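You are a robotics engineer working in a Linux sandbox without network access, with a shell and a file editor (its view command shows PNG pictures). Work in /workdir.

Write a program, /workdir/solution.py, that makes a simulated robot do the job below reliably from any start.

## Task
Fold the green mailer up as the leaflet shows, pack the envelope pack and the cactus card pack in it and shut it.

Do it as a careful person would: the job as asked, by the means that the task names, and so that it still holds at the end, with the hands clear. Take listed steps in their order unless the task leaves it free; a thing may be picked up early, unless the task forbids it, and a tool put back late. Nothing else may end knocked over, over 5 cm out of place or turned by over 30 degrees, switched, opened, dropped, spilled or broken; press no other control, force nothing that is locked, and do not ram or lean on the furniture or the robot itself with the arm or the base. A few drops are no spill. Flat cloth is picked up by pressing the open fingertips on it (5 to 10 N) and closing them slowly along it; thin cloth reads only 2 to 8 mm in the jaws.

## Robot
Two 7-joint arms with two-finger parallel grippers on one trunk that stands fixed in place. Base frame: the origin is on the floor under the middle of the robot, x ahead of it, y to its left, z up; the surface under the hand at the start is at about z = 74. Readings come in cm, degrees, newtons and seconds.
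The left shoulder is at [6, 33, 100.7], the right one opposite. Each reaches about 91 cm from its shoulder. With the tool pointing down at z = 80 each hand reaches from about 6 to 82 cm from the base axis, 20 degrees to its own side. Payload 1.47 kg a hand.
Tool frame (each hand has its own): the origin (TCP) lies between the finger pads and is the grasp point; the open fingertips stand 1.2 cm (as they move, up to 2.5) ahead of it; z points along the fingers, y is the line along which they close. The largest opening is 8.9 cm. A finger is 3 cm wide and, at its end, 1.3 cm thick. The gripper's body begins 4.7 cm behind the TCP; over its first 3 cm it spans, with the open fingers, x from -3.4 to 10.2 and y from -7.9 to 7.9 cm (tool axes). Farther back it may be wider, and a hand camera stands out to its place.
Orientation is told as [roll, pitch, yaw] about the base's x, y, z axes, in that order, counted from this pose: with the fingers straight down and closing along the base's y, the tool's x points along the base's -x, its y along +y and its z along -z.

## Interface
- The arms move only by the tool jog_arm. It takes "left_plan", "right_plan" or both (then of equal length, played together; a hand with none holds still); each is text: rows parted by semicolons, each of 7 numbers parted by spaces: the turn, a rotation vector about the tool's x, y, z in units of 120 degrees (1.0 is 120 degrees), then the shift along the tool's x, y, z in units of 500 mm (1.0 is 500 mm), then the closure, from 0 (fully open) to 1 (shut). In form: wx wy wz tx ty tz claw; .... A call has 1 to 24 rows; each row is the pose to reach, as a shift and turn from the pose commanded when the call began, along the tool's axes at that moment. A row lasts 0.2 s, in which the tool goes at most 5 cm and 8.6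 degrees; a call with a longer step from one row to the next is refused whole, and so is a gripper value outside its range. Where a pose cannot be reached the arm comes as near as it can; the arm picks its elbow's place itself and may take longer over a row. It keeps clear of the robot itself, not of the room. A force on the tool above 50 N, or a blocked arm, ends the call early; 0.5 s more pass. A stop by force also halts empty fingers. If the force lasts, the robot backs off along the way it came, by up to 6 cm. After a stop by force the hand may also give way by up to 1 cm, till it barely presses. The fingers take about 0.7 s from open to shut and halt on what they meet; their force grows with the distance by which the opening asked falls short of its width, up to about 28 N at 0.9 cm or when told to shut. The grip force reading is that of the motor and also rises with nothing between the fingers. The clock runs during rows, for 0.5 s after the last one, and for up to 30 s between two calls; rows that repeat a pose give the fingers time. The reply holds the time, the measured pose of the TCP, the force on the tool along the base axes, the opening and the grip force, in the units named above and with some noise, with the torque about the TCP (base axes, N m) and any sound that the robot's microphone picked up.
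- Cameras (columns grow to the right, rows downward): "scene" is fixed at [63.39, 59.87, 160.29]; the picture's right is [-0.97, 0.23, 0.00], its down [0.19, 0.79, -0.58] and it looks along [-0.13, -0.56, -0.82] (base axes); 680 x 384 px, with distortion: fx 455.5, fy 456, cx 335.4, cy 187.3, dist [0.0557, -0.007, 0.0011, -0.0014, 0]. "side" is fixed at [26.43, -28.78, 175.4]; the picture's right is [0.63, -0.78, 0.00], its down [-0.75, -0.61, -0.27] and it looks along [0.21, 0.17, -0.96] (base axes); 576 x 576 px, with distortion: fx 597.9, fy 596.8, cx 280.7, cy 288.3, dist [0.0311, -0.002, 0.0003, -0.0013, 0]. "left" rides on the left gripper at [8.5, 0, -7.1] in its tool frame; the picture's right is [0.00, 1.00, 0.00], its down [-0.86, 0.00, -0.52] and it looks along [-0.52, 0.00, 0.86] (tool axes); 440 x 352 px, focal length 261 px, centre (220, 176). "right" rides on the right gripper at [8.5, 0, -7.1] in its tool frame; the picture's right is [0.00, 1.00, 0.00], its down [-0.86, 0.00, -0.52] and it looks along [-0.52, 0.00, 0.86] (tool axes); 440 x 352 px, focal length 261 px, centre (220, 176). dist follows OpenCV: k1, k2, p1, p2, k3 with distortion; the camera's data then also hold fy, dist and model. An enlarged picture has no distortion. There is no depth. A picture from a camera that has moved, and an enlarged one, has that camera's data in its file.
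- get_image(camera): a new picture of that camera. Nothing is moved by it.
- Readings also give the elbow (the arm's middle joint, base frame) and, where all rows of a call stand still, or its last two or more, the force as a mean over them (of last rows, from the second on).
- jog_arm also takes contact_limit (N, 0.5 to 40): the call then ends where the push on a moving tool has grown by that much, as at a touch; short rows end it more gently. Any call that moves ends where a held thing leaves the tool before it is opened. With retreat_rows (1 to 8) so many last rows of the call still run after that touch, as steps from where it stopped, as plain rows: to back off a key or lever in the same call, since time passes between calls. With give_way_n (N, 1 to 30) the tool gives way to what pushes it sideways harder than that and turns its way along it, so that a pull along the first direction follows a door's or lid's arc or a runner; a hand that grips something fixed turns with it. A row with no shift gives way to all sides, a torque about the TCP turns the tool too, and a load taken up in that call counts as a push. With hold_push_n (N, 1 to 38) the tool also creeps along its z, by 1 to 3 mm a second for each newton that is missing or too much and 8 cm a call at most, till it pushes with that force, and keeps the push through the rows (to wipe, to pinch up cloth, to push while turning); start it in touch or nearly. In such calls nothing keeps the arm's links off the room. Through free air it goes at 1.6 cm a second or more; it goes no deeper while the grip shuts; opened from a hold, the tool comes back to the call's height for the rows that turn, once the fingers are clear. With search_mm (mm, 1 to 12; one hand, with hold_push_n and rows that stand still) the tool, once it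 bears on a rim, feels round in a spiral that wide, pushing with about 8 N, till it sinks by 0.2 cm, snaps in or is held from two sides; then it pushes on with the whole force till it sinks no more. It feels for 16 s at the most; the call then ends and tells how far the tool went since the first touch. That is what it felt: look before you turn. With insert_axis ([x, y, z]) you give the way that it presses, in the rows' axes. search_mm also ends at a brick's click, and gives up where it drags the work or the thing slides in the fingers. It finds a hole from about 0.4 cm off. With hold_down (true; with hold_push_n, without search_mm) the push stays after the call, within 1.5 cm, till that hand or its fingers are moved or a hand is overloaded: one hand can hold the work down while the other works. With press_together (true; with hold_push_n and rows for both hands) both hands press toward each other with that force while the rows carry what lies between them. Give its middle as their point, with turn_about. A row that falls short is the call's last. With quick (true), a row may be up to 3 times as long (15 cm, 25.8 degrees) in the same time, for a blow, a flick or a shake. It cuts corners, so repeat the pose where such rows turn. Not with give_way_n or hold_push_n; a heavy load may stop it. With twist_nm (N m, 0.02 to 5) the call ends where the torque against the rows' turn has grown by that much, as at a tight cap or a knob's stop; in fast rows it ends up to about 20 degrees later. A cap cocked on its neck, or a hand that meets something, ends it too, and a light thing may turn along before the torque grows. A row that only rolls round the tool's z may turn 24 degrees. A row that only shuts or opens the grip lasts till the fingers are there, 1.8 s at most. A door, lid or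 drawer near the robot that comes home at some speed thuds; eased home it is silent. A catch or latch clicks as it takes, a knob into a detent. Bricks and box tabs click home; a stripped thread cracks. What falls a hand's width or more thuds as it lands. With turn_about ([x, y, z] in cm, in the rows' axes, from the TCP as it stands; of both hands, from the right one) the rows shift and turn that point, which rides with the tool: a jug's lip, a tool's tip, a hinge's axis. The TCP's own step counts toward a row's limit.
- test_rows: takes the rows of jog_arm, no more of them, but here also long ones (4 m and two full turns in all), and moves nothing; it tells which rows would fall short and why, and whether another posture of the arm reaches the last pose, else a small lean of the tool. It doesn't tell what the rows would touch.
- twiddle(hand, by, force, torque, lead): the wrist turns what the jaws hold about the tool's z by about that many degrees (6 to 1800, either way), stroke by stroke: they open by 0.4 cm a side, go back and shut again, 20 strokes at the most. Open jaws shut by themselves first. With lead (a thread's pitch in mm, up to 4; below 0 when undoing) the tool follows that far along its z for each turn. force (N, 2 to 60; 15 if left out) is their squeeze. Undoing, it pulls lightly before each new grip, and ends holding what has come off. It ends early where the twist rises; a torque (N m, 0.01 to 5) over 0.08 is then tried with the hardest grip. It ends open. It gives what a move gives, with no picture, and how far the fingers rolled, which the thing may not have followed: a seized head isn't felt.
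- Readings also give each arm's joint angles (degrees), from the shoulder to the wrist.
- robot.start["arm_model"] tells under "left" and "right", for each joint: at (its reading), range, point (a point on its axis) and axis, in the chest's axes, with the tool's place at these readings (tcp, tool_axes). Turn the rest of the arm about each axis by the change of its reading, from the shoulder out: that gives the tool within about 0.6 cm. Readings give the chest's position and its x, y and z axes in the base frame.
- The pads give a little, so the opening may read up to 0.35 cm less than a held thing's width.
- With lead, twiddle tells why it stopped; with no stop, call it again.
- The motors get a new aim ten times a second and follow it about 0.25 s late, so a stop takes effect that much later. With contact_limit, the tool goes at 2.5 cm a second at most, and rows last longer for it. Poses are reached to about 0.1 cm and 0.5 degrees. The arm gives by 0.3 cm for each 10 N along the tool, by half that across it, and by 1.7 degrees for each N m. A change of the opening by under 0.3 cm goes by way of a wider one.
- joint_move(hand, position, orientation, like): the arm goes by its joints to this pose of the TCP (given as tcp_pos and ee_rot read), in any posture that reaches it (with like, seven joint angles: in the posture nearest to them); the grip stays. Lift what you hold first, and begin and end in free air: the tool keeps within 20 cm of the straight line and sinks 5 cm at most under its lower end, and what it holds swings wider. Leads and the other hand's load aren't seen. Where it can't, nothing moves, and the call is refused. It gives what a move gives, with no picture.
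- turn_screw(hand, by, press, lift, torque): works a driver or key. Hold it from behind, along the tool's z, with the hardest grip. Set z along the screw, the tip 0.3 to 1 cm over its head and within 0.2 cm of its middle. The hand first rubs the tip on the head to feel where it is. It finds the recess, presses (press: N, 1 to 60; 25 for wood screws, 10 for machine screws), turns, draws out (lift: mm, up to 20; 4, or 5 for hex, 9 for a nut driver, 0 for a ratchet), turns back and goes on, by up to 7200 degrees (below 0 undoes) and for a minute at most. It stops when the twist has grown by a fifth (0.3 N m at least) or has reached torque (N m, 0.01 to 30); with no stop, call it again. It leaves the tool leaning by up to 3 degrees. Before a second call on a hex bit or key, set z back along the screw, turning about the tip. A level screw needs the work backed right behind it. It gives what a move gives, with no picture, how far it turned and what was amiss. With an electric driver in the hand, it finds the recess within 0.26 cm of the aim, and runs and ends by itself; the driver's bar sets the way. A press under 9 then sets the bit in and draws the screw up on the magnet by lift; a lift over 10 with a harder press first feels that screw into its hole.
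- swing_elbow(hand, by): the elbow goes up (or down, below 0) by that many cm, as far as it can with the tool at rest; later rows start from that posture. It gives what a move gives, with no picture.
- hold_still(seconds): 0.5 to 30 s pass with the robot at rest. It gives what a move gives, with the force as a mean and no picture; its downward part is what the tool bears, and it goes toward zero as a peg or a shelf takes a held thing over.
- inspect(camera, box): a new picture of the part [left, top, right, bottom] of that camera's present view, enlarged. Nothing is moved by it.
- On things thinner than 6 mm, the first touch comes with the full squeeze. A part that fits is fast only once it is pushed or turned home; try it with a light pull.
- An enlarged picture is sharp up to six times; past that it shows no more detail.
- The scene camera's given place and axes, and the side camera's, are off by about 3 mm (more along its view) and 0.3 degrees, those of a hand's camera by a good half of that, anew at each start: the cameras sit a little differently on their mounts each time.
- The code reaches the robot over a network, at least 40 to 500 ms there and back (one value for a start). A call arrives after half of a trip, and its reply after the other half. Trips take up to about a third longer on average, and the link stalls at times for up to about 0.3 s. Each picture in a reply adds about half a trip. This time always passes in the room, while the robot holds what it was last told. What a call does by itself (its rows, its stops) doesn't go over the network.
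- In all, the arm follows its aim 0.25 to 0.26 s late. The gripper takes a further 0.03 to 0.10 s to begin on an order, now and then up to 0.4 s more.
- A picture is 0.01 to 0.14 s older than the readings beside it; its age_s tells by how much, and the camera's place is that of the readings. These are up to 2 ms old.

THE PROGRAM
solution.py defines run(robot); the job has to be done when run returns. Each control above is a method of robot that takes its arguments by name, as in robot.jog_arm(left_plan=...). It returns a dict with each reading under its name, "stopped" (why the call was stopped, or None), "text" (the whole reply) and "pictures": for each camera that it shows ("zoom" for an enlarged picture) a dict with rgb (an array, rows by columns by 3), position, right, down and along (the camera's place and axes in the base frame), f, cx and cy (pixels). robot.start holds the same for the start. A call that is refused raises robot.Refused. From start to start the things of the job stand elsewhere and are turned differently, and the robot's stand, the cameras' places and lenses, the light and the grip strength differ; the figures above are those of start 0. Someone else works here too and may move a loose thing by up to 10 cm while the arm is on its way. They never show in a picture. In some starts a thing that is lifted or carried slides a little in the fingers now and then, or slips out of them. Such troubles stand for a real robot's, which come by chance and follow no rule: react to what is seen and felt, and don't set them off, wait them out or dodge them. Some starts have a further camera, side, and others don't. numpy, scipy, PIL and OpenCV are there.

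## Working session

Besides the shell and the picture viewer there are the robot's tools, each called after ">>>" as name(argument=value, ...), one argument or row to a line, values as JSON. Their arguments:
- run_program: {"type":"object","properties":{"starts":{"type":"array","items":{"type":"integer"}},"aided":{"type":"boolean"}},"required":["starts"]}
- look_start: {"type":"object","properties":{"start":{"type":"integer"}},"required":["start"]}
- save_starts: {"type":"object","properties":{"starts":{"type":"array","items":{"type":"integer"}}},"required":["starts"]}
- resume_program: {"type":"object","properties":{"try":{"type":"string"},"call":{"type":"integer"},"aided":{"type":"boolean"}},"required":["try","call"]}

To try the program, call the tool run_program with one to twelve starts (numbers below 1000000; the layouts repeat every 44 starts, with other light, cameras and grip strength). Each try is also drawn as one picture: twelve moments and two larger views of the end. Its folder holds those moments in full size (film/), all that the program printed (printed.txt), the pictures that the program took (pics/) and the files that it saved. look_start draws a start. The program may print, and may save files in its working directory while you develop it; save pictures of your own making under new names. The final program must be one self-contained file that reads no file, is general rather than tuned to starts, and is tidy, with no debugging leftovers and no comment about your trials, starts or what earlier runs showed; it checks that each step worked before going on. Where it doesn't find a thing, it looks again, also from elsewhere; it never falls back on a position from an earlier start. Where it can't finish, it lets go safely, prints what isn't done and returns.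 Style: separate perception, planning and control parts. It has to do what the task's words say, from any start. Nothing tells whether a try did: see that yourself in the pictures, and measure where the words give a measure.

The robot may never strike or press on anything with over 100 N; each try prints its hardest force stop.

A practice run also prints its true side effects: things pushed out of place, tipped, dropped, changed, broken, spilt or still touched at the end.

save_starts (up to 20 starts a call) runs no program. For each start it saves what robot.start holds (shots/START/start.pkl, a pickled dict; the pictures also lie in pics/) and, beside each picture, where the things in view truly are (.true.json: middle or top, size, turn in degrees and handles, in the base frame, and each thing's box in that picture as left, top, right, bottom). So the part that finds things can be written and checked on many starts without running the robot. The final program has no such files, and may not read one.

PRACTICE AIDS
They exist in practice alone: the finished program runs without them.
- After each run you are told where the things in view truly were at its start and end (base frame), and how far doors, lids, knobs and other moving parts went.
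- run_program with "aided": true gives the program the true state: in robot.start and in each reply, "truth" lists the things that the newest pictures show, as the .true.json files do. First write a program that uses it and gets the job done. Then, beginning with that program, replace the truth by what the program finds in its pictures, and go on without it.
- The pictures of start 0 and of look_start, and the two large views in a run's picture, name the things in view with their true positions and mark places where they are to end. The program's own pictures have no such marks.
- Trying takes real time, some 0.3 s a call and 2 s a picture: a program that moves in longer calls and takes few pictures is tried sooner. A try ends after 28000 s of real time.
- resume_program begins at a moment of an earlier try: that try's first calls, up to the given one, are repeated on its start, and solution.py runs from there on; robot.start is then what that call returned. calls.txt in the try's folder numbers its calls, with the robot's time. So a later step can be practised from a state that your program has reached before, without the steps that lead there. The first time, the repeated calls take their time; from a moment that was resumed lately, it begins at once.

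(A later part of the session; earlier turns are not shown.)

```bash
cd /workdir && grep "^==\|!!!!" runs/053_start14/log.txt | cut -c1-150
```

```text
== (-11.5, -8.6) lean0/0 op0 dir-1 ok slip 0.2 moved 5.0 F[-13.5   3.4  30.4]
== (-11.5, -8.6) lean0/0 op0 dir1 ok slip 0.2 moved 2.9 F[12.8 -1.6 28.8]
== (-12, 0) lean0/0 op0 dir-1 ok slip 0.2 moved 4.7 F[-12.8   2.3  29.3]
== (-12, 0) lean0/0 op0 dir1 ok slip 0.1 moved 3.4 F[12.9 -2.  29.5]
== (-2, 17) lean0/0 op0 dir-1 ok slip 0.1 moved 4.3 F[-13.7   2.9  32. ]
== (-2, 17) lean0/0 op0 dir-1 ok slip 0.1 moved 4.5 F[-13.    4.1  30.7]
== (-3, 5.85) lean0/0 op0 dir1 STOP slip 0.1 moved 0.2 F[-2.3  0.9  2.9]
== (-3, 5.85) lean0/0 op0 dir1 STOP slip 0.1 moved 0.3 F[-0.2  0.2  3.1]
== (-3.7, -1.3) lean0/0 op3 dir-1 STOP slip 0.0 moved 0.1 F[-0.4 -0.1  1.3]
== (-3.7, -1.3) lean0/0 op3 dir-1 STOP slip 0.3 moved 0.1 F[-1.9 -1.7  8.4]
== (-3.7, -1.3) lean12/165 op0 dir1 STOP slip 0.1 moved 1.5 F[-2.9 -1.1  7.6]
== (-3.7, -1.3) lean12/165 op0 dir1 STOP slip 0.3 moved 1.0 F[-1.4 -1.3  7.1]
== (-3.7, -1.3) lean12/75 op0 dir1 STOP slip 0.1 moved 0.1 F[-1.8 -0.3  1.7]
== (-3.7, -1.3) lean12/75 op0 dir1 STOP slip 0.1 moved 0.2 F[-0.8  0.6  4.1]
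== (-3.7, -1.3) lean15/120 op0 dir-1 STOP slip 0.1 moved 0.2 F[-0.4 -0.8  1.9]
== (-3.7, -1.3) lean15/120 op0 dir1 STOP slip 0.5 moved 2.1 F[ 0.  -0.1  1.8]
== (-4.5, -8.8) lean0/0 op0 dir-1 STOP slip 0.0 moved 0.2 F[-1.   0.5  0.2]
== (-4.5, -8.8) lean0/0 op0 dir-1 STOP slip 0.1 moved 0.9 F[-0.3 -0.2  0.5]
== (18.3, 2) lean0/0 op0 dir1 ok slip 0.2 moved 3.2 F[ 8.6 -1.5 34.8]
== (18.3, 2) lean0/0 op0 dir1 ok slip 0.3 moved 3.1 F[ 8.8 -1.9 34.4]
```

```bash
cd /workdir; awk '/ 71[0-9]s | 72[0-9]s /{f=1} f' runs/051_start12/log.txt | cut -c1-220 | head -22; awk '/ 10[0-9][0-9]s /{f=1} f' runs/051_start3/log.txt | grep "slide\|fit call" | cut -c1-200 | tail -12
```

```text
274 710s push_off:1230 L(9.4,1.3,0.1)w0.0F(-7,10,35) R(-1.0,31.1,2.0)w0.0F(5,-10,4) ML(91.9,-0.4,87.3|-80) 
275 712s push_off:1230 L(9.4,1.4,0.1)w0.0F(-7,9,35) R(-1.1,31.8,2.1)w0.0 
276 714s push_off:1236 L(9.4,1.3,0.1)w0.0F(-7,8,36) R(0.0,28.1,2.0)w0.0 
277 716s unpin:1205 L(9.4,1.1,0.6)w0.0 GM(48.4,25.5,74.1|-110) 
  * fit call 286 v1 s1 err(-0.17,-0.33|0.2) q0.000 
  * stand err(-0.13,-0.34|0.3) 92.0,-0.7|-81
289 735s slide:1194 L(0.3,0.0,0.2)w8.9 
293 744s slide:1196 L(-5.0,4.0,-0.1)w8.9F(4,-5,12) GM(56.0,31.8,74.1|-108) 
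294 750s slide:1196 L(-4.2,5.4,0.1)w8.9F(-3,0,8) GM(55.9,27.5,74.1|-98) 
295 751s slide:1197 L(-4.1,5.3,1.6)w8.9q17,33,-15,108,13,41,41 stopped in row 2 (left hand): the held thing left the tool; the commanded pose is now the measured one
296 751s slide:1197 L(-4.2,5.6,2.9)w8.9 
  * fit call 300 v1 s1 err(-0.03,-0.30|0.1) q0.000 
  * stand err(2.17,-0.92|-6.0) 94.3,-1.3|-87
  * pinch t=757 way 169 depth 0.3 middle 0.8 hold [3.5 4.5] dist 24
303 763s pin:1202 L(3.8,4.5,0.2)w0.0 
309 771s draw:1212 L(3.8,4.6,0.2)w0.0q13,30,-2,112,2,35,84 stopped in row 6 (left hand): the force on the tool passed its limit at 50 N (the readings are from after the 
310 772s unpin:1205 L(3.9,4.7,3.3)w0.0 
  * fit call 314 v1 s1 err(-0.17,-0.26|0.2) q0.000 
  * stand err(2.16,-0.90|-6.1) 94.3,-1.3|-87
  * pinch t=777 way 169 depth 0.2 middle 0.8 hold [3.5 4.5] dist 25
  REFUSED joint_move it found no way there; nothing moved
  REFUSED joint_move it found no way there; nothing moved
  * fit call 443 v1 s1 err(-0.08,-0.06|-0.4) q0.000 
  * fit call 471 v1 s1 err(-0.00,-0.06|-0.6) q0.000 
  * fit call 479 v1 s1 err(-0.23,-0.25|0.3) q0.000 
482 1090s slide:1194 L(0.2,8.9,0.2)w8.9 rlw=-0 
486 1099s slide:1196 L(-0.2,8.7,0.1)w8.9F(0,3,10) GM(52.9,33.9,74.1|-92) 
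487 1102s slide:1196 L(-0.4,8.9,0.1)w8.9F(3,-1,8) GM(53.0,29.6,74.1|-74) 
!!!! g:1547 < _call:946 < move:814 < both:829 < go:834 < slide:1197 < lay_out_blank:1185 TimeoutError('dev time limit')
CRASH g:1547 < _call:946 < move:814 < both:829 < go:834 < slide:1197 < lay_out_blank:1185 < g:1613 < attempt:1081 < run:1509 < run:1624 TimeoutError('dev time limit')
```

```bash
cd /workdir; ls; cat b.sh; wc -l dev/*.py; cat dev/extra.py
```

```text
b.sh
dev
lg.sh
mk.sh
pics
runs
sheet.py
shots
solution.py
start0
v
zs.py
#!/bin/bash
# ./b.sh [last] [run_dir first] -> dev build (optionally resuming);  ./b.sh final -> clean build
cd /workdir; cat dev/f_geo.py dev/f_see.py dev/f_plan.py dev/f_ctl.py dev/f_job.py > solution.py
if [ "$1" != final ]; then cat dev/f_dbg.py >> solution.py; echo "OPT['last']=${1:-99}" >> solution.py
 if [ -n "$2" ]; then echo "OPT['first']=$3; OPT['state']=$(cat runs/$2/state$3.txt)" >> solution.py; grep -o "'call': [0-9]*" runs/$2/state$3.txt; fi
 [ -f dev/extra.py ] && cat dev/extra.py >> solution.py
fi
python3 -c "exec(open('solution.py').read())"; python3 -m pyflakes solution.py 2>/dev/null | head; wc -l solution.py
    12 dev/arms.py
    96 dev/clear.py
   170 dev/ctl.py
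    26 dev/cyc.py
    49 dev/dbg.py
    25 dev/e1.py
    49 dev/e10.py
    11 dev/e11.py
    35 dev/e12.py
    40 dev/e13.py
    27 dev/e14.py
    57 dev/e15.py
    67 dev/e16.py
    34 dev/e17.py
    26 dev/e18.py
    15 dev/e19.py
    35 dev/e2.py
    19 dev/e3.py
    58 dev/e4.py
    27 dev/e5.py
    63 dev/e6.py
    13 dev/e7.py
    73 dev/e8.py
    37 dev/e9.py
    28 dev/extra.py
   194 dev/f_ctl.py
   112 dev/f_dbg.py
   185 dev/f_geo.py
   551 dev/f_job.py
   380 dev/f_plan.py
   204 dev/f_see.py
   138 dev/geo.py
    19 dev/holds.py
    16 dev/lay.py
    86 dev/lib0.py
    39 dev/lib1.py
    51 dev/mock.py
   515 dev/old_job_048.py
   345 dev/old_plan_048.py
    93 dev/plan.py
    29 dev/pz.py
    14 dev/pz2.py
    28 dev/quiet.py
    13 dev/slip.py
    85 dev/st.py
    31 dev/vis.py
    38 dev/walls.py
  4258 total
OPT['tmax']=900
def hook(job):
    arms,scene=job.arms,job.scene
    arms.park('right'); scene.locate_blank(); box=scene.box
    way=direction(170); out=[]
    def trial(spot,N=30,lean=0,to=0,op=0.0,cam=75):
        B=true_box(); sign=1 if B.origin[0]>47 else -1
        arms.fly('left',WORLD.pose(WORLD.local(B.world((*spot,0)))+Z,cam,lean,to,op),96)
        try: arms.press('left',N-4)
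        except Failed as e: out.append('%s lean%d/%d op%.0f press failed'%(spot,lean,to,op)); job.unpin(); return
        a=true_box().local(arms.measured('left').tip())
        s=arms.move({'left':[arms.aim['left'].moved(sign*5*way)]},speed=1.5,hold_push_n=N)
        b=true_box().local(arms.measured('left').tip())
        out.append('%s lean%d/%d op%.0f dir%d %s slip %.1f moved %.1f F%s'%(spot,lean,to,op,sign,'STOP' if s else 'ok',np.linalg.norm((a-b)[:2]),true_box().distance(B),arms.force('left')))
        job.unpin()
    for k in range(2):
        trial((-3.7,-1.3),lean=12,to=75)
        trial((-3.7,-1.3),lean=12,to=165)
        trial((-3.7,-1.3),lean=15,to=120)
        trial((-3.7,-1.3),op=3.)
        trial((-4.5,-8.8))
        trial((-11.5,-8.6))
        trial((-12,0))
        trial((18.3,2))
        trial((-2,17))
        trial((-3,5.85))
    for o in sorted(out): print('==',o)
OPT['hook']=hook
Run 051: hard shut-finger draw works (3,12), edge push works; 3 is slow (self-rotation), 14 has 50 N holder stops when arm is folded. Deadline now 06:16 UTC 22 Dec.
Run 052: hard press + slide on the BASE panel gives 50 N spikes (any dir, servo or not); back wall / outer wall are fine.
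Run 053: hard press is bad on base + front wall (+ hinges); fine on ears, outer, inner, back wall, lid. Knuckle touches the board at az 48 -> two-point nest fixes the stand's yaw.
```

```bash
cd /workdir; cat dev/f_geo.py dev/f_plan.py
```

```text
import collections
import contextlib
import math
import re

import cv2
import numpy as np
from scipy.spatial.transform import Rotation

# ---------------------------------------------------------------- geometry

X, Y, Z = np.eye(3)
TOOL_DOWN = np.diag([-1.0, 1.0, -1.0])
HANDS = ("left", "right")
SIGN = {"left": -1, "right": 1}
RIGHT, BACK, LEFT, FRONT = 0.0, 90.0, 180.0, 270.0
FULL_OPENING = 8.9
TABLE_Z, TABLE_DEPTH, TABLE_WIDTH = 74.0, 60.0, 85.0


def sin(deg):
    return math.sin(math.radians(deg))


def cos(deg):
    return math.cos(math.radians(deg))


def wrap(deg):
    return (deg + 180.0) % 360.0 - 180.0


def direction(bearing):
    return np.array([cos(bearing), sin(bearing), 0.0])


def bearing_of(vector):
    return math.degrees(math.atan2(vector[1], vector[0]))


def rot(axis, deg):
    """Rotation matrix about a unit axis."""
    x, y, z = axis
    k = np.array([[0, -z, y], [z, 0, -x], [-y, x, 0]])
    return np.eye(3) + sin(deg) * k + (1 - cos(deg)) * k @ k


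def turn_between(a, b):
    return math.degrees(math.acos(min(1.0, max(-1.0, (np.trace(a.T @ b) - 1) / 2))))


def tip_ahead(opening):
    """How far the fingertips stand ahead of the TCP; the fingers swing on links."""
    return -1.75 + math.sqrt(4.2 ** 2 - (opening / 2 - 1.45) ** 2) + 0.25 * max(0.0, 1 - opening / 4)


class Pose:
    """A pose of a hand: TCP, tool axes as columns, and the opening of the jaws."""

    def __init__(self, pos, axes, opening):
        self.pos, self.axes, self.opening = np.array(pos, float), axes, opening

    def moved(self, shift):
        return Pose(self.pos + shift, self.axes, self.opening)

    def opened(self, opening):
        return Pose(self.pos, self.axes, opening)

    def back(self, distance):
        return self.moved(-distance * self.axes[:, 2])

    def turned(self, centre, axis, deg):
        turn = rot(axis, deg)
        return Pose(centre + turn @ (self.pos - centre), turn @ self.axes, self.opening)

    def tip(self):
        return self.pos + tip_ahead(self.opening) * self.axes[:, 2]


class Frame:
    """A frame that stands on the table. For the mailer: u right, v to the lid, w up."""

    def __init__(self, x, y, yaw):
        self.origin, self.yaw, self.axes = np.array([x, y, TABLE_Z]), wrap(yaw), rot(Z, yaw)

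    def distance(self, other):
        return float(np.linalg.norm(other.origin - self.origin))

    def shifted(self, shift, turn=0.0):
        return Frame(*(self.origin + shift)[:2], self.yaw + turn)

    def world(self, points):
        return np.asarray(points, float) @ self.axes.T + self.origin

    def local(self, points):
        return (np.asarray(points, float) - self.origin) @ self.axes

    def pose(self, point, camera, lean=0.0, towards=0.0, opening=0.0, at=(0.0, 0.0)):
        """The pose that puts the spot `at` (tool x, y) of the fingertips on `point`.

        The hand's camera sticks out to the bearing `camera`; the hand then leans
        by `lean` degrees from the vertical to the bearing `towards`.
        """
        axes = self.axes @ rot((-sin(towards), cos(towards), 0), lean) @ rot(Z, camera + 180) @ TOOL_DOWN
        return Pose(self.world(point) - axes @ (at[0], at[1], tip_ahead(opening)), axes, opening)


# ---------------------------------------------------------------- the mailer

CARD = 0.15
WALL_V, WALL_H = 5.85, 6.0
EAR_U, SIDE_U, ROLL_U, INNER_U, FLAP_END = 8.85, 9.07, 15.08, 15.56, 21.5
LID_V, TUCK_V, TUCK_END, WING_U = 11.85, 23.35, 28.75, 8.26


def mailer_panels():
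    """name: (parent, point on the hinge, hinge axis, outline in the flat blank)."""
    def both(half):
        return half + [(-u, v) for u, v in half[::-1]]

    panels = {
        "base": (None, None, None, both([(SIDE_U, -WALL_V), (SIDE_U, WALL_V)])),
        "front": ("base", (0, -WALL_V), -X, both([(1.1, -LID_V), (EAR_U, -LID_V), (EAR_U, -WALL_V)])
                  + [(-0.8, -11.05), (0, -10.75), (0.8, -11.05)]),
        "back": ("base", (0, WALL_V), X, both([(EAR_U, WALL_V), (EAR_U, LID_V)])),
        "lid": ("back", (0, LID_V), X, both([(WING_U, LID_V), (WING_U, TUCK_V)])),
        "tuck": ("lid", (0, TUCK_V), X, both([(7.82, TUCK_V), (7.82, 26.7), (7.65, 27.5), (7.2, 28.15),
                                              (6.55, 28.6), (5.75, TUCK_END)])),
    }
    ear = [(EAR_U, 6.05), (13.9, 6.05), (14.35, 6.5), (14.35, 10.1), (11.9, 11.42), (EAR_U, 11.68)]
    wing = [(WING_U, 12.05), (9.1, 12.2), (9.9, 12.55), (10.9, 13.25), (11.9, 14.35), (12.75, 15.65),
            (13.48, 17.0), (13.48, 21.0), (WING_U, 22.85)]
    for side, s in (("left", -1), ("right", 1)):
        for name, parent, hinge, outline in (
                ("front ear", "front", EAR_U, [(u, -v) for u, v in ear]),
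                ("back ear", "back", EAR_U, ear),
                ("outer", "base", SIDE_U, [(SIDE_U, -5.92), (ROLL_U, -5.92), (ROLL_U, 5.92), (SIDE_U, 5.92)]),
                ("top", side + " outer", ROLL_U, [(ROLL_U, -5.65), (INNER_U, -5.65), (INNER_U, 5.65), (ROLL_U, 5.65)]),
                ("inner", side + " top", INNER_U, [(INNER_U, -5.65), (FLAP_END, -5.33), (FLAP_END, 5.33), (INNER_U, 5.65)]),
                ("wing", "lid", WING_U, wing)):
            panels[side + " " + name] = (parent, (s * hinge, 0), -s * Y, [(s * u, v) for u, v in outline])
    return panels


PANELS = mailer_panels()


def folded(angles):
    """name: (rotation, shift) of each panel in the mailer's frame, for these hinge angles."""
    placed = {}
    for name, (parent, point, axis, _) in PANELS.items():
        if parent is None:
            placed[name] = (np.eye(3), np.array([0, 0, CARD / 2]))
        else:
            turn, hinge = rot(axis, angles.get(name, 0.0)), np.array([point[0], point[1], 0.0])
            r, t = placed[parent]
            placed[name] = (r @ turn, t + r @ (hinge - turn @ hinge))
    return placed


def outlines(angles):
    """name: corners of each panel in the mailer's frame, for these hinge angles."""
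    return {name: np.array(PANELS[name][3]) @ r[:, :2].T + t for name, (r, t) in folded(angles).items()}


# ---------------------------------------------------------------- the other things

STAND_U, STAND_V, BOARD_LEAN, BOARD_HEIGHT = 21.0, 9.55, 28.0, 26.5
BOARD_SLOPE = sin(BOARD_LEAN) / cos(BOARD_LEAN)
STAND_FACES = [np.array([(-STAND_U, -STAND_V, CARD), (STAND_U, -STAND_V, CARD), (STAND_U, v, w), (-STAND_U, v, w)])
               for v, w in ((STAND_V, CARD), (BOARD_HEIGHT * BOARD_SLOPE - STAND_V, BOARD_HEIGHT))]

Pack = collections.namedtuple("Pack", "name size colour mark")
PACKS = (Pack("envelope pack", (9.2, 5.8, 1.6), "pink", (3.3, 5.8)),
         Pack("cactus card pack", (8.8, 5.5, 1.8), "white", (8.1, 4.85)))


class Table(collections.namedtuple("Table", "front left")):
    """The table top, by the x of its front edge and the y of its left edge."""

    def margin(self, points):
        """How far inside the table's edges the points lie."""
        x, y = points[..., 0], points[..., 1]
        return np.minimum(np.minimum(x - self.front, self.front + TABLE_DEPTH - x),
                          np.minimum(self.left - y, y - self.left + TABLE_WIDTH))


# ---------------------------------------------------------------- planning

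SHOULDERS = {"left": np.array([6.0, 33.0, 100.7]), "right": np.array([6.0, -33.0, 100.7])}
WRIST_BEHIND, WRIST_REACH, ROBOT_FRONT = 24.5, 66.0, 17.5
CAMERA_PLACE, CAMERA_TILT = np.array([8.5, 0.0, -7.1]), 31.3
FINGER = np.array([(x, y * half, -back) for x in (-1.5, 1.5) for y in (-1, 1)
                   for half, back in ((0.65, 0.0), (1.25, 0.9), (1.25, 2.5))])
WORLD = Frame(0, 0, 0)
BALANCE = np.array([0.0, 5.9, 0.0])
OFF_THE_LID, ARMS_APART = 12.0, 17.0


def other(hand):
    return HANDS[1 - HANDS.index(hand)]


def mirrored(side, bearing):
    """Bearings are given for the mailer's right side."""
    return bearing if side == "right" else 180 - bearing


def lean_and_bearing(axes):
    """Splits an orientation into its lean (a rotation vector) and the camera's bearing."""
    normal = np.cross(-Z, axes[:, 2])
    size = np.linalg.norm(normal)
    lean = normal * math.atan2(size, -axes[2, 2]) / max(size, 1e-9)
    return lean, bearing_of(Rotation.from_rotvec(-lean).apply(axes[:, 0]))


def wrist_place(hand, pose):
    return pose.back(WRIST_BEHIND).pos - SHOULDERS[hand]


def reach(hand, pose):
    return np.linalg.norm(wrist_place(hand, pose))


def wrist_twist(hand, pose):
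    """About what the last joint has to turn for this pose; it can't pass 175 degrees."""
    return wrap(lean_and_bearing(pose.axes)[1] - bearing_of(wrist_place(hand, pose)))


def lookout(x, y, height):
    """The pose from which a hand's camera looks straight down on that spot."""
    axes = WORLD.pose((0, 0, 0), 0, CAMERA_TILT, 180).axes
    return Pose(WORLD.world((x, y, height)) - axes @ CAMERA_PLACE, axes, FULL_OPENING)


def rest(hand, opening):
    return WORLD.pose((34, -SIGN[hand] * 38, 30), -SIGN[hand] * 60, opening=opening)


# Where things go on the table

def stand_front(stand):
    return stand.world([(-STAND_U, -STAND_V, 0), (0, -STAND_V, 0)])[:, 0].min()


def into_stand(stand, points):
    """How deep the deepest of the points reaches into the stand's foot, with some air around that."""
    local = np.abs(stand.local(points))
    return np.maximum(np.minimum(STAND_U + 1 - local[..., 0], STAND_V + 1 - local[..., 1]), 0).max(axis=-1)


def rim(angles):
    """Points along the edges of the panels, as far as they are near the table."""
    points = np.vstack([np.linspace(face, np.roll(face, 1, axis=0), 3, endpoint=False).reshape(-1, 3)
                        for face in outlines(angles).values()])
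    return points[(points[:, 2] < 4) & (np.linalg.norm(points[:, :2], axis=1) > 10)]


def wall_reach(box):
    """The longer of the reaches that the two arms need to raise the back wall."""
    return max(reach("left", under_the_tuck(box)[1]), reach("right", blank_hold(box, -4.2)))


def wall_station(table, stand):
    """For the front and back walls: the tuck flap overhangs the left edge, so a finger gets under it."""
    places = [Frame(max(table.front + x, ROBOT_FRONT + 22), table.left - 22.8 * cos(yaw) - 2 * sin(yaw), yaw)
              for x in (10, 8.5) for yaw in range(0, 21, 5)]
    return min(places, key=lambda place: into_stand(stand, place.world(rim({}))) + place.yaw / 20
               + max(0, wall_reach(place) - WRIST_REACH))


def at_station(box, station):
    """Whether the tuck flap lies within 2 cm of its place over the edge, and the rest of the blank about right."""
    flap = (2, TUCK_V, 0)
    return (abs(box.world(flap)[1] - station.world(flap)[1]) < 2 and abs(box.origin[0] - station.origin[0]) < 2.5
            and abs(wrap(box.yaw - station.yaw)) < 8 and wall_reach(box) < max(70, wall_reach(station) + 1.5))


def box_station(table, stand):
    """For the rest: the front faces the robot, and either hand has one side."""
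    return Frame(max(table.front + 9, min(50, stand_front(stand) - 13), 44), max(3, table.left - 49), -90)


def parking_spot(table, station, pack, neighbour):
    """A place for a pack to the right of the side flap's reach, with room for the fingers; None if it lies well."""
    edge, far = station.origin[1] - 29.5, min(table.front + 23, 65)
    if pack.origin[1] < edge + 1.5 and pack.origin[0] < far + 1:
        return None
    wanted = Frame(table.front + (6 if pack.origin[0] < neighbour.origin[0] else 19), edge, 0)
    spots = [Frame(x, y, 90) for x in np.arange(table.front + 6, far)
             for y in np.arange(edge, table.left - TABLE_WIDTH + 5, -1)]
    return min(spots or [wanted], key=lambda spot: spot.distance(wanted) + 5 * max(0, 12.5 - spot.distance(neighbour)))


def route(start, goal, angles, table, stand):
    """Frames along which the mailer slides to the goal, clear of the stand and the robot, and well on the table."""
    share = np.linspace(0, 1, 21)[:, None]
    straight = (*start.origin[:2], start.yaw) + share * (*(goal.origin - start.origin)[:2], wrap(goal.yaw - start.yaw))
    points = np.vstack([(0, 0, 0), BALANCE, rim(angles)])

    def bent(bends):
        return straight + np.sin(np.pi * share) * (*bends[:2], 0) + np.sin(2 * np.pi * share) * (*bends[2:], 0)

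    def score(bends):
        places = bent(bends)
        swept = np.array([Frame(*place).world(points) for place in places])
        trouble = (into_stand(stand, swept) + np.maximum(ROBOT_FRONT - swept[..., 0].min(axis=1), 0)
                   + 2 * np.maximum(7 - table.margin(swept[:, :2]).min(axis=1), 0))
        return -np.square(trouble).mean() - 0.02 * np.square(bends).sum() ** 0.5

    return [Frame(*place) for place in bent(climb(score, np.zeros(4), np.full(4, 3.0)))]


def stroke(frames, table, stand):
    """The way of the left hand's open fingertips that slide the flat blank through these frames.

    The card slips a little under them, so they go and turn further than it should. It turns
    with them only while it slides, so where the way is too short for the turn they stir as well.
    """
    start = frames[0]
    steps = np.array([(*(frame.origin - start.origin)[:2], wrap(frame.yaw - start.yaw)) for frame in frames])
    laps = max(0, math.ceil((abs(steps[-1, 2]) / 2 - start.distance(frames[-1]) - 2) / 12))
    share = np.linspace(0, 1, 9 + 8 * laps)
    steps = np.array([np.interp(share, np.linspace(0, 1, len(steps)), column) for column in steps.T]).T

    def poses(spot, camera):
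        first = start.pose(spot, camera, opening=FULL_OPENING)
        return [Pose(first.pos + 1.15 * (start.shifted((x, y, 0), turn).world(spot) - start.world(spot))
                     + 2 * (direction(360 * laps * s) - X), rot(Z, 1.15 * turn) @ first.axes, FULL_OPENING)
                for s, (x, y, turn) in zip(share, steps)]

    def trouble(path):
        return max(max(0, 6.5 - table.margin(pose.pos)) + max(0, abs(wrist_twist("left", pose)) - 135) / 5
                   + max(0, reach("left", pose) - WRIST_REACH + 2)
                   + max(0, 8 - np.max(np.abs(stand.local(pose.pos)[:2]) - (STAND_U, STAND_V))) for pose in path)

    spots = (17.5, 9, -8.5, 0) if abs(steps[-1, 2]) > 25 else (9, -8.5, 0)
    return min((poses((0, v, CARD), camera) for v in spots for camera in (BACK, FRONT)), key=trouble)


# Getting the blank out from under the leaflet's board

def blank_inset():
    """For each half centimetre of a square around the flat blank: how far inside the blank's edge it is."""
    inside = np.zeros((161, 161), np.uint8)
    for face in outlines({}).values():
        cv2.fillPoly(inside, [np.rint(8 * (2 * face[:, 1::-1] + 80)).astype(np.int32)], 1, cv2.LINE_8, 3)
    return cv2.distanceTransform(inside, cv2.DIST_L2, 3) / 2


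Pinch = collections.namedtuple("Pinch", "middle way depth hold")


def find_pinch(box, stand, table):
    """How the blank gets out from between the stand's foot and its board, or None if it isn't in there.

    Gives the middle of the clamped stretch in the stand's frame, the way and
    the distance that the card has to go, and a spot in line where it can be held.
    """
    inset = blank_inset()
    cells = np.argwhere(inset)
    points = box.world(np.c_[(cells - 80) / 2, np.zeros(len(cells))])
    local = stand.local(points)
    under = local[(abs(local[:, 1] + STAND_V) < 0.4) & (abs(local[:, 0]) < STAND_U + 0.5)]
    if not len(under):
        return None
    middle = np.array([(under[:, 0].min() + under[:, 0].max()) / 2, -STAND_V, 0])
    options = []
    for slant in range(-6, 15, 4):
        way = direction(FRONT - slant)
        travel = (local[:, 1] + STAND_V) / -way[1]
        depth = max(0, travel[abs(local[:, 0] + travel * way[0]) < STAND_U + 0.5].max())
        along = (local - middle) @ way
        cost = (3 * abs((local - middle) @ np.cross(Z, way)) + 0.3 * along
                + 10 * np.maximum(hold_distance(stand.world(middle), stand.axes @ way) - along, 0)
                + 10 * np.maximum(2.2 - inset[tuple(cells.T)], 0) + 10 * np.maximum(2.0 - table.margin(points), 0))
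        options.append((depth + cost.min(), Pinch(middle, stand.axes @ way, depth, points[cost.argmin()])))
    return min(options, key=lambda option: option[0])[1]


def hold_distance(spot, way):
    """How far along that way the left hand has to be, if the right arm is to reach the spot beside it."""
    return max(21.0, ARMS_APART / max(0.4, sin(bearing_of(SHOULDERS["right"] - spot) - bearing_of(way))))


def push_room(stand, home, pinch):
    """How far the stand can be pushed off the blank before it passes its place."""
    return min((stand.world(pinch.middle) - home.world(pinch.middle)) @ pinch.way + 1,
               (stand.origin - home.origin) @ pinch.way + 2.5)


def run_up(box, stand, home, table, pinch):
    """The shift by which to draw the blank, with the stand on it, to get room for that push."""
    way, room = home.axes @ direction(FRONT - 12), push_room(stand, home, pinch)
    for length in np.arange(np.clip(1.5 * pinch.depth + 4, 6, 12) - room, 0, -0.5):
        spot, goal = stand.world(pinch.middle) + length * way, box.shifted(length * way)
        if (min(table.margin(spot + hold_distance(spot, way) * way), table.margin(pinch.hold + length * way) + 1) > 3
                and table.margin(goal.world(BALANCE)) > 6 and goal.world(rim({}))[:, 0].min() > ROBOT_FRONT):
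            return length * way
    return np.zeros(3)


def drift(stand, home):
    """How far the stand is to the left of where pushes on its board's face can bring it home from."""
    aside, ahead, _ = stand.local(home.origin)
    return aside - 0.2 * max(ahead, 0)


def way_home(stand, home):
    """Where along its board a push takes the free stand home, and how that spot then moves."""
    aside, ahead, _ = stand.local(home.origin)
    slant = np.clip(aside / ahead, -0.35, 0.35)
    turn = math.radians(wrap(home.yaw - stand.yaw))
    along = np.clip((STAND_U ** 2 + STAND_V ** 2) * turn / ahead - STAND_V * slant, -17, 17)
    ahead = max(1.0, min(ahead + along * turn, 2 * ahead))
    return along, stand.axes @ (slant * ahead, ahead, 0)


def board_push(stand, along):
    """The right hand's shut fingers low on the board. The hand lies back to its shoulder, clear of the left arm."""
    return stand.pose((along, 2 * BOARD_SLOPE - STAND_V - 0.5, 2), BACK + 42, 55, FRONT + 42)


def edge_push(stand):
    """The left hand's shut fingers with their flank on the board's left edge."""
    return stand.pose((-STAND_U - 1.1, 4 * BOARD_SLOPE - STAND_V + 1.5, 3.2), BACK - 10, 58, FRONT - 10)


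# The front and back walls

def wall_push(box, side, along, out, up, lean):
    """A shut finger that comes from that side, with its leading edge `out` from the middle."""
    return box.pose(out * direction(side) + along * direction(side + 90) + up * Z, side, lean, side, at=(-1.5, 0))


def wall_arc(box, side, along, angles, radius=4.7):
    """The finger's way on the outside of the front or back wall as that turns through the angles."""
    return [wall_push(box, side, along, WALL_V + radius * cos(a) + CARD / 2 * sin(a),
                      CARD / 2 + radius * sin(a) - CARD / 2 * cos(a),
                      np.interp(a, (30, 70, 115, 141, 160), (25, 42, 24, 24, 20))) for a in angles]


def blank_hold(box, v):
    """The right hand's fingertips on the blank. The hand leans away from the rising lid."""
    return box.pose((2, v, CARD), FRONT, 32, FRONT, 6.0, at=(1.5, 0))


def under_the_tuck(box):
    """Down beside the table's edge, under the overhanging tuck flap and up with it."""
    return [wall_push(box, BACK, -2, *spot) for spot in (
        (32, 4, 55), (32, -2.3, 55), (26.2, -2.3, 55), (26, 1.5, 58), (24, 9, 68), (20.5, 10.2, 72))]


def lid_arc(box, hinge, angles):
    """The finger's way under the lid as all of the blank beyond the front or the back wall's hinge turns up."""
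    knots, radii, leans = (((21, 45, 70, 88), (28.2, 28, 27.8, 27.5), (72, 72, 58, 52)) if hinge < 0 else
                           ((32, 60, 100), (16, 16.25, 16.6), (64, 64, 50)))
    return [wall_push(box, BACK, -2, hinge + np.interp(a, knots, radii) * cos(a), np.interp(a, knots, radii) * sin(a),
                      np.interp(a, knots, leans)) for a in angles]


def wall_grip(box, side):
    """The open jaws across the front wall, near that side's end of it."""
    outward = mirrored(side, RIGHT)
    return box.pose((SIGN[side] * 4.3, -WALL_V, 3.0), outward, 26, outward, 1.5).opened(4)


def carry_grip(box):
    return box.pose((2, -WALL_V, 3.0), RIGHT, opening=1.5).opened(4)


# The ears and the side flaps

def against(box, angles, panel, spot, camera, lean, towards, gap=0.0):
    """A shut finger whose flank lies on the outer face of a panel, at that spot of the flat blank."""
    turn, shift = folded(angles)[panel]
    outward = -turn[:, 2]
    axes = box.axes.T @ box.pose((0, 0, 0), camera, lean, towards).axes
    standoff = -(FINGER @ axes.T @ outward).min() + CARD / 2 + gap
    return box.pose(turn[:, :2] @ spot + shift + standoff * outward, camera, lean, towards)


def ear_push(box, angles, side, end, angle, gap=0.0):
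    name = f"{side} {end} ear"
    if end == "front":
        spot, camera, lean, towards = (EAR_U + 3.4, -8.8), -30.0, 10.0, 10.0
    else:
        spot = (EAR_U + np.interp(angle, (0, 90), (4.2, 3.2)), 8.7)
        camera = towards = np.interp(angle, (0, 60, 150), (0, -25, -58))
        lean = np.interp(angle, (0, 60, 150), (44, 42, 30))
    return against(box, {**angles, name: angle}, name, (SIGN[side] * spot[0], spot[1]),
                   mirrored(side, camera), lean, mirrored(side, towards), gap)


def ear_grip(box, wall, ear):
    """The open jaws across the left back ear, with the back wall and the ear at those angles."""
    turn, shift = folded({"back": 90, "left back ear": ear})["left back ear"]
    outward = 180 + ear
    upright = box.pose(turn[:, :2] @ (-EAR_U - 4.3, WALL_V + 2.6) + shift, outward + 180, 30, outward, 1.0)
    return upright.turned(box.world((0, WALL_V, 0)), box.axes[:, 0], wall - 90).opened(4)


def rocked(box, pose, side, angle, foot):
    """A pose carried along as the box is rocked onto that side."""
    return pose.turned(box.world((SIGN[side] * foot, 0, 0)), box.axes[:, 1], SIGN[side] * angle)


def flap_pose(box, side, out, up, lean, opening, finger="outer"):
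    """The jaws across a side flap; the place is that of the tip of the "inner" or the "outer" finger."""
    sign = SIGN[side]
    axes = rot(box.axes[:, 1], sign * lean) @ box.pose((0, 0, 0), BACK, 17, FRONT).axes
    edge = sign * (opening / 2 if finger == "outer" else -opening / 2 - 0.65)
    return Pose(box.world((sign * out, -2.0, up)) - axes @ (0, edge, tip_ahead(opening)), axes, opening)


def at_flap(box, side, along, above, rock, wall, finger, opening=4.2):
    """A flap pose counted from the flap's foot, with the box rocked away and the outer wall raised."""
    angle = rock + wall
    return flap_pose(box, side, SIDE_U * (2 * cos(rock) - 1) + along * cos(angle) - above * sin(angle),
                     2 * SIDE_U * sin(rock) + along * sin(angle) + above * cos(angle), 58, opening, finger)


def roll_pinch(box, side, up, opening):
    """The jaws over a rolled side wall, with their tips at that height."""
    return flap_pose(box, side, 9.15, up, 0, max(opening, 0.6)).opened(opening)


# The packs and the lid

def pack_grip(frame, pack, lean, lift=0.0):
    """The jaws across a pack's width, with the camera on the side to which the frame's x axis points."""
    return frame.pose((0, 0, 0.65 + lift), 0, lean, 0, pack.size[1])


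def easiest_grip(frame, pack, leans):
    """The way round (as a frame) and the lean in which the right hand takes a pack best."""
    def strain(option):
        grip = pack_grip(option[0], pack, option[1]).back(5)
        return (max(0, abs(wrist_twist("right", grip) - 15) - 115) / 4 + max(0, reach("right", grip) - WRIST_REACH + 2)
                + abs(wrap(option[0].yaw - 110)) / 200)

    return min(((frame.shifted(0, turn), lean) for lean in leans for turn in (0, 180)), key=strain)


def pack_place(box):
    """In the middle of the mailer, clear of the lid's wings and the tuck flap."""
    return Frame(*box.world((0, 0.3, 0))[:2], box.yaw + FRONT)


def lies_well(box, frame, pack):
    corners = box.local(frame.world([(x * pack.size[0] / 2, y * pack.size[1] / 2, 0) for x in (-1, 1) for y in (-1, 1)]))
    return abs(corners[:, 0]).max() < 6 and corners[:, 1].min() > 0.6 - WALL_V


def lid_pose(box, side, wall, slope, out, up, inward, opening, finger=0):
    """The jaws from that side across the lid, which stands at `slope` on the back wall.

    The place is counted from the middle of the lid's hinge: outward, up the lid, and
    off its inner face. It is that of the middle (0) or of the finger behind the lid (1).
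    """
    turn, outward = rot(X, slope - 90), mirrored(side, RIGHT)
    hinge = np.array((0, WALL_V + WALL_H * cos(wall), CARD / 2 + WALL_H * sin(wall)))
    point = hinge + turn @ (SIGN[side] * out, finger * opening / 2 - inward, up)
    axes = box.axes @ turn @ box.axes.T @ box.pose((0, 0, 0), outward, 65, outward).axes
    return Pose(box.world(point) - axes[:, 2] * tip_ahead(opening), axes, opening)
```

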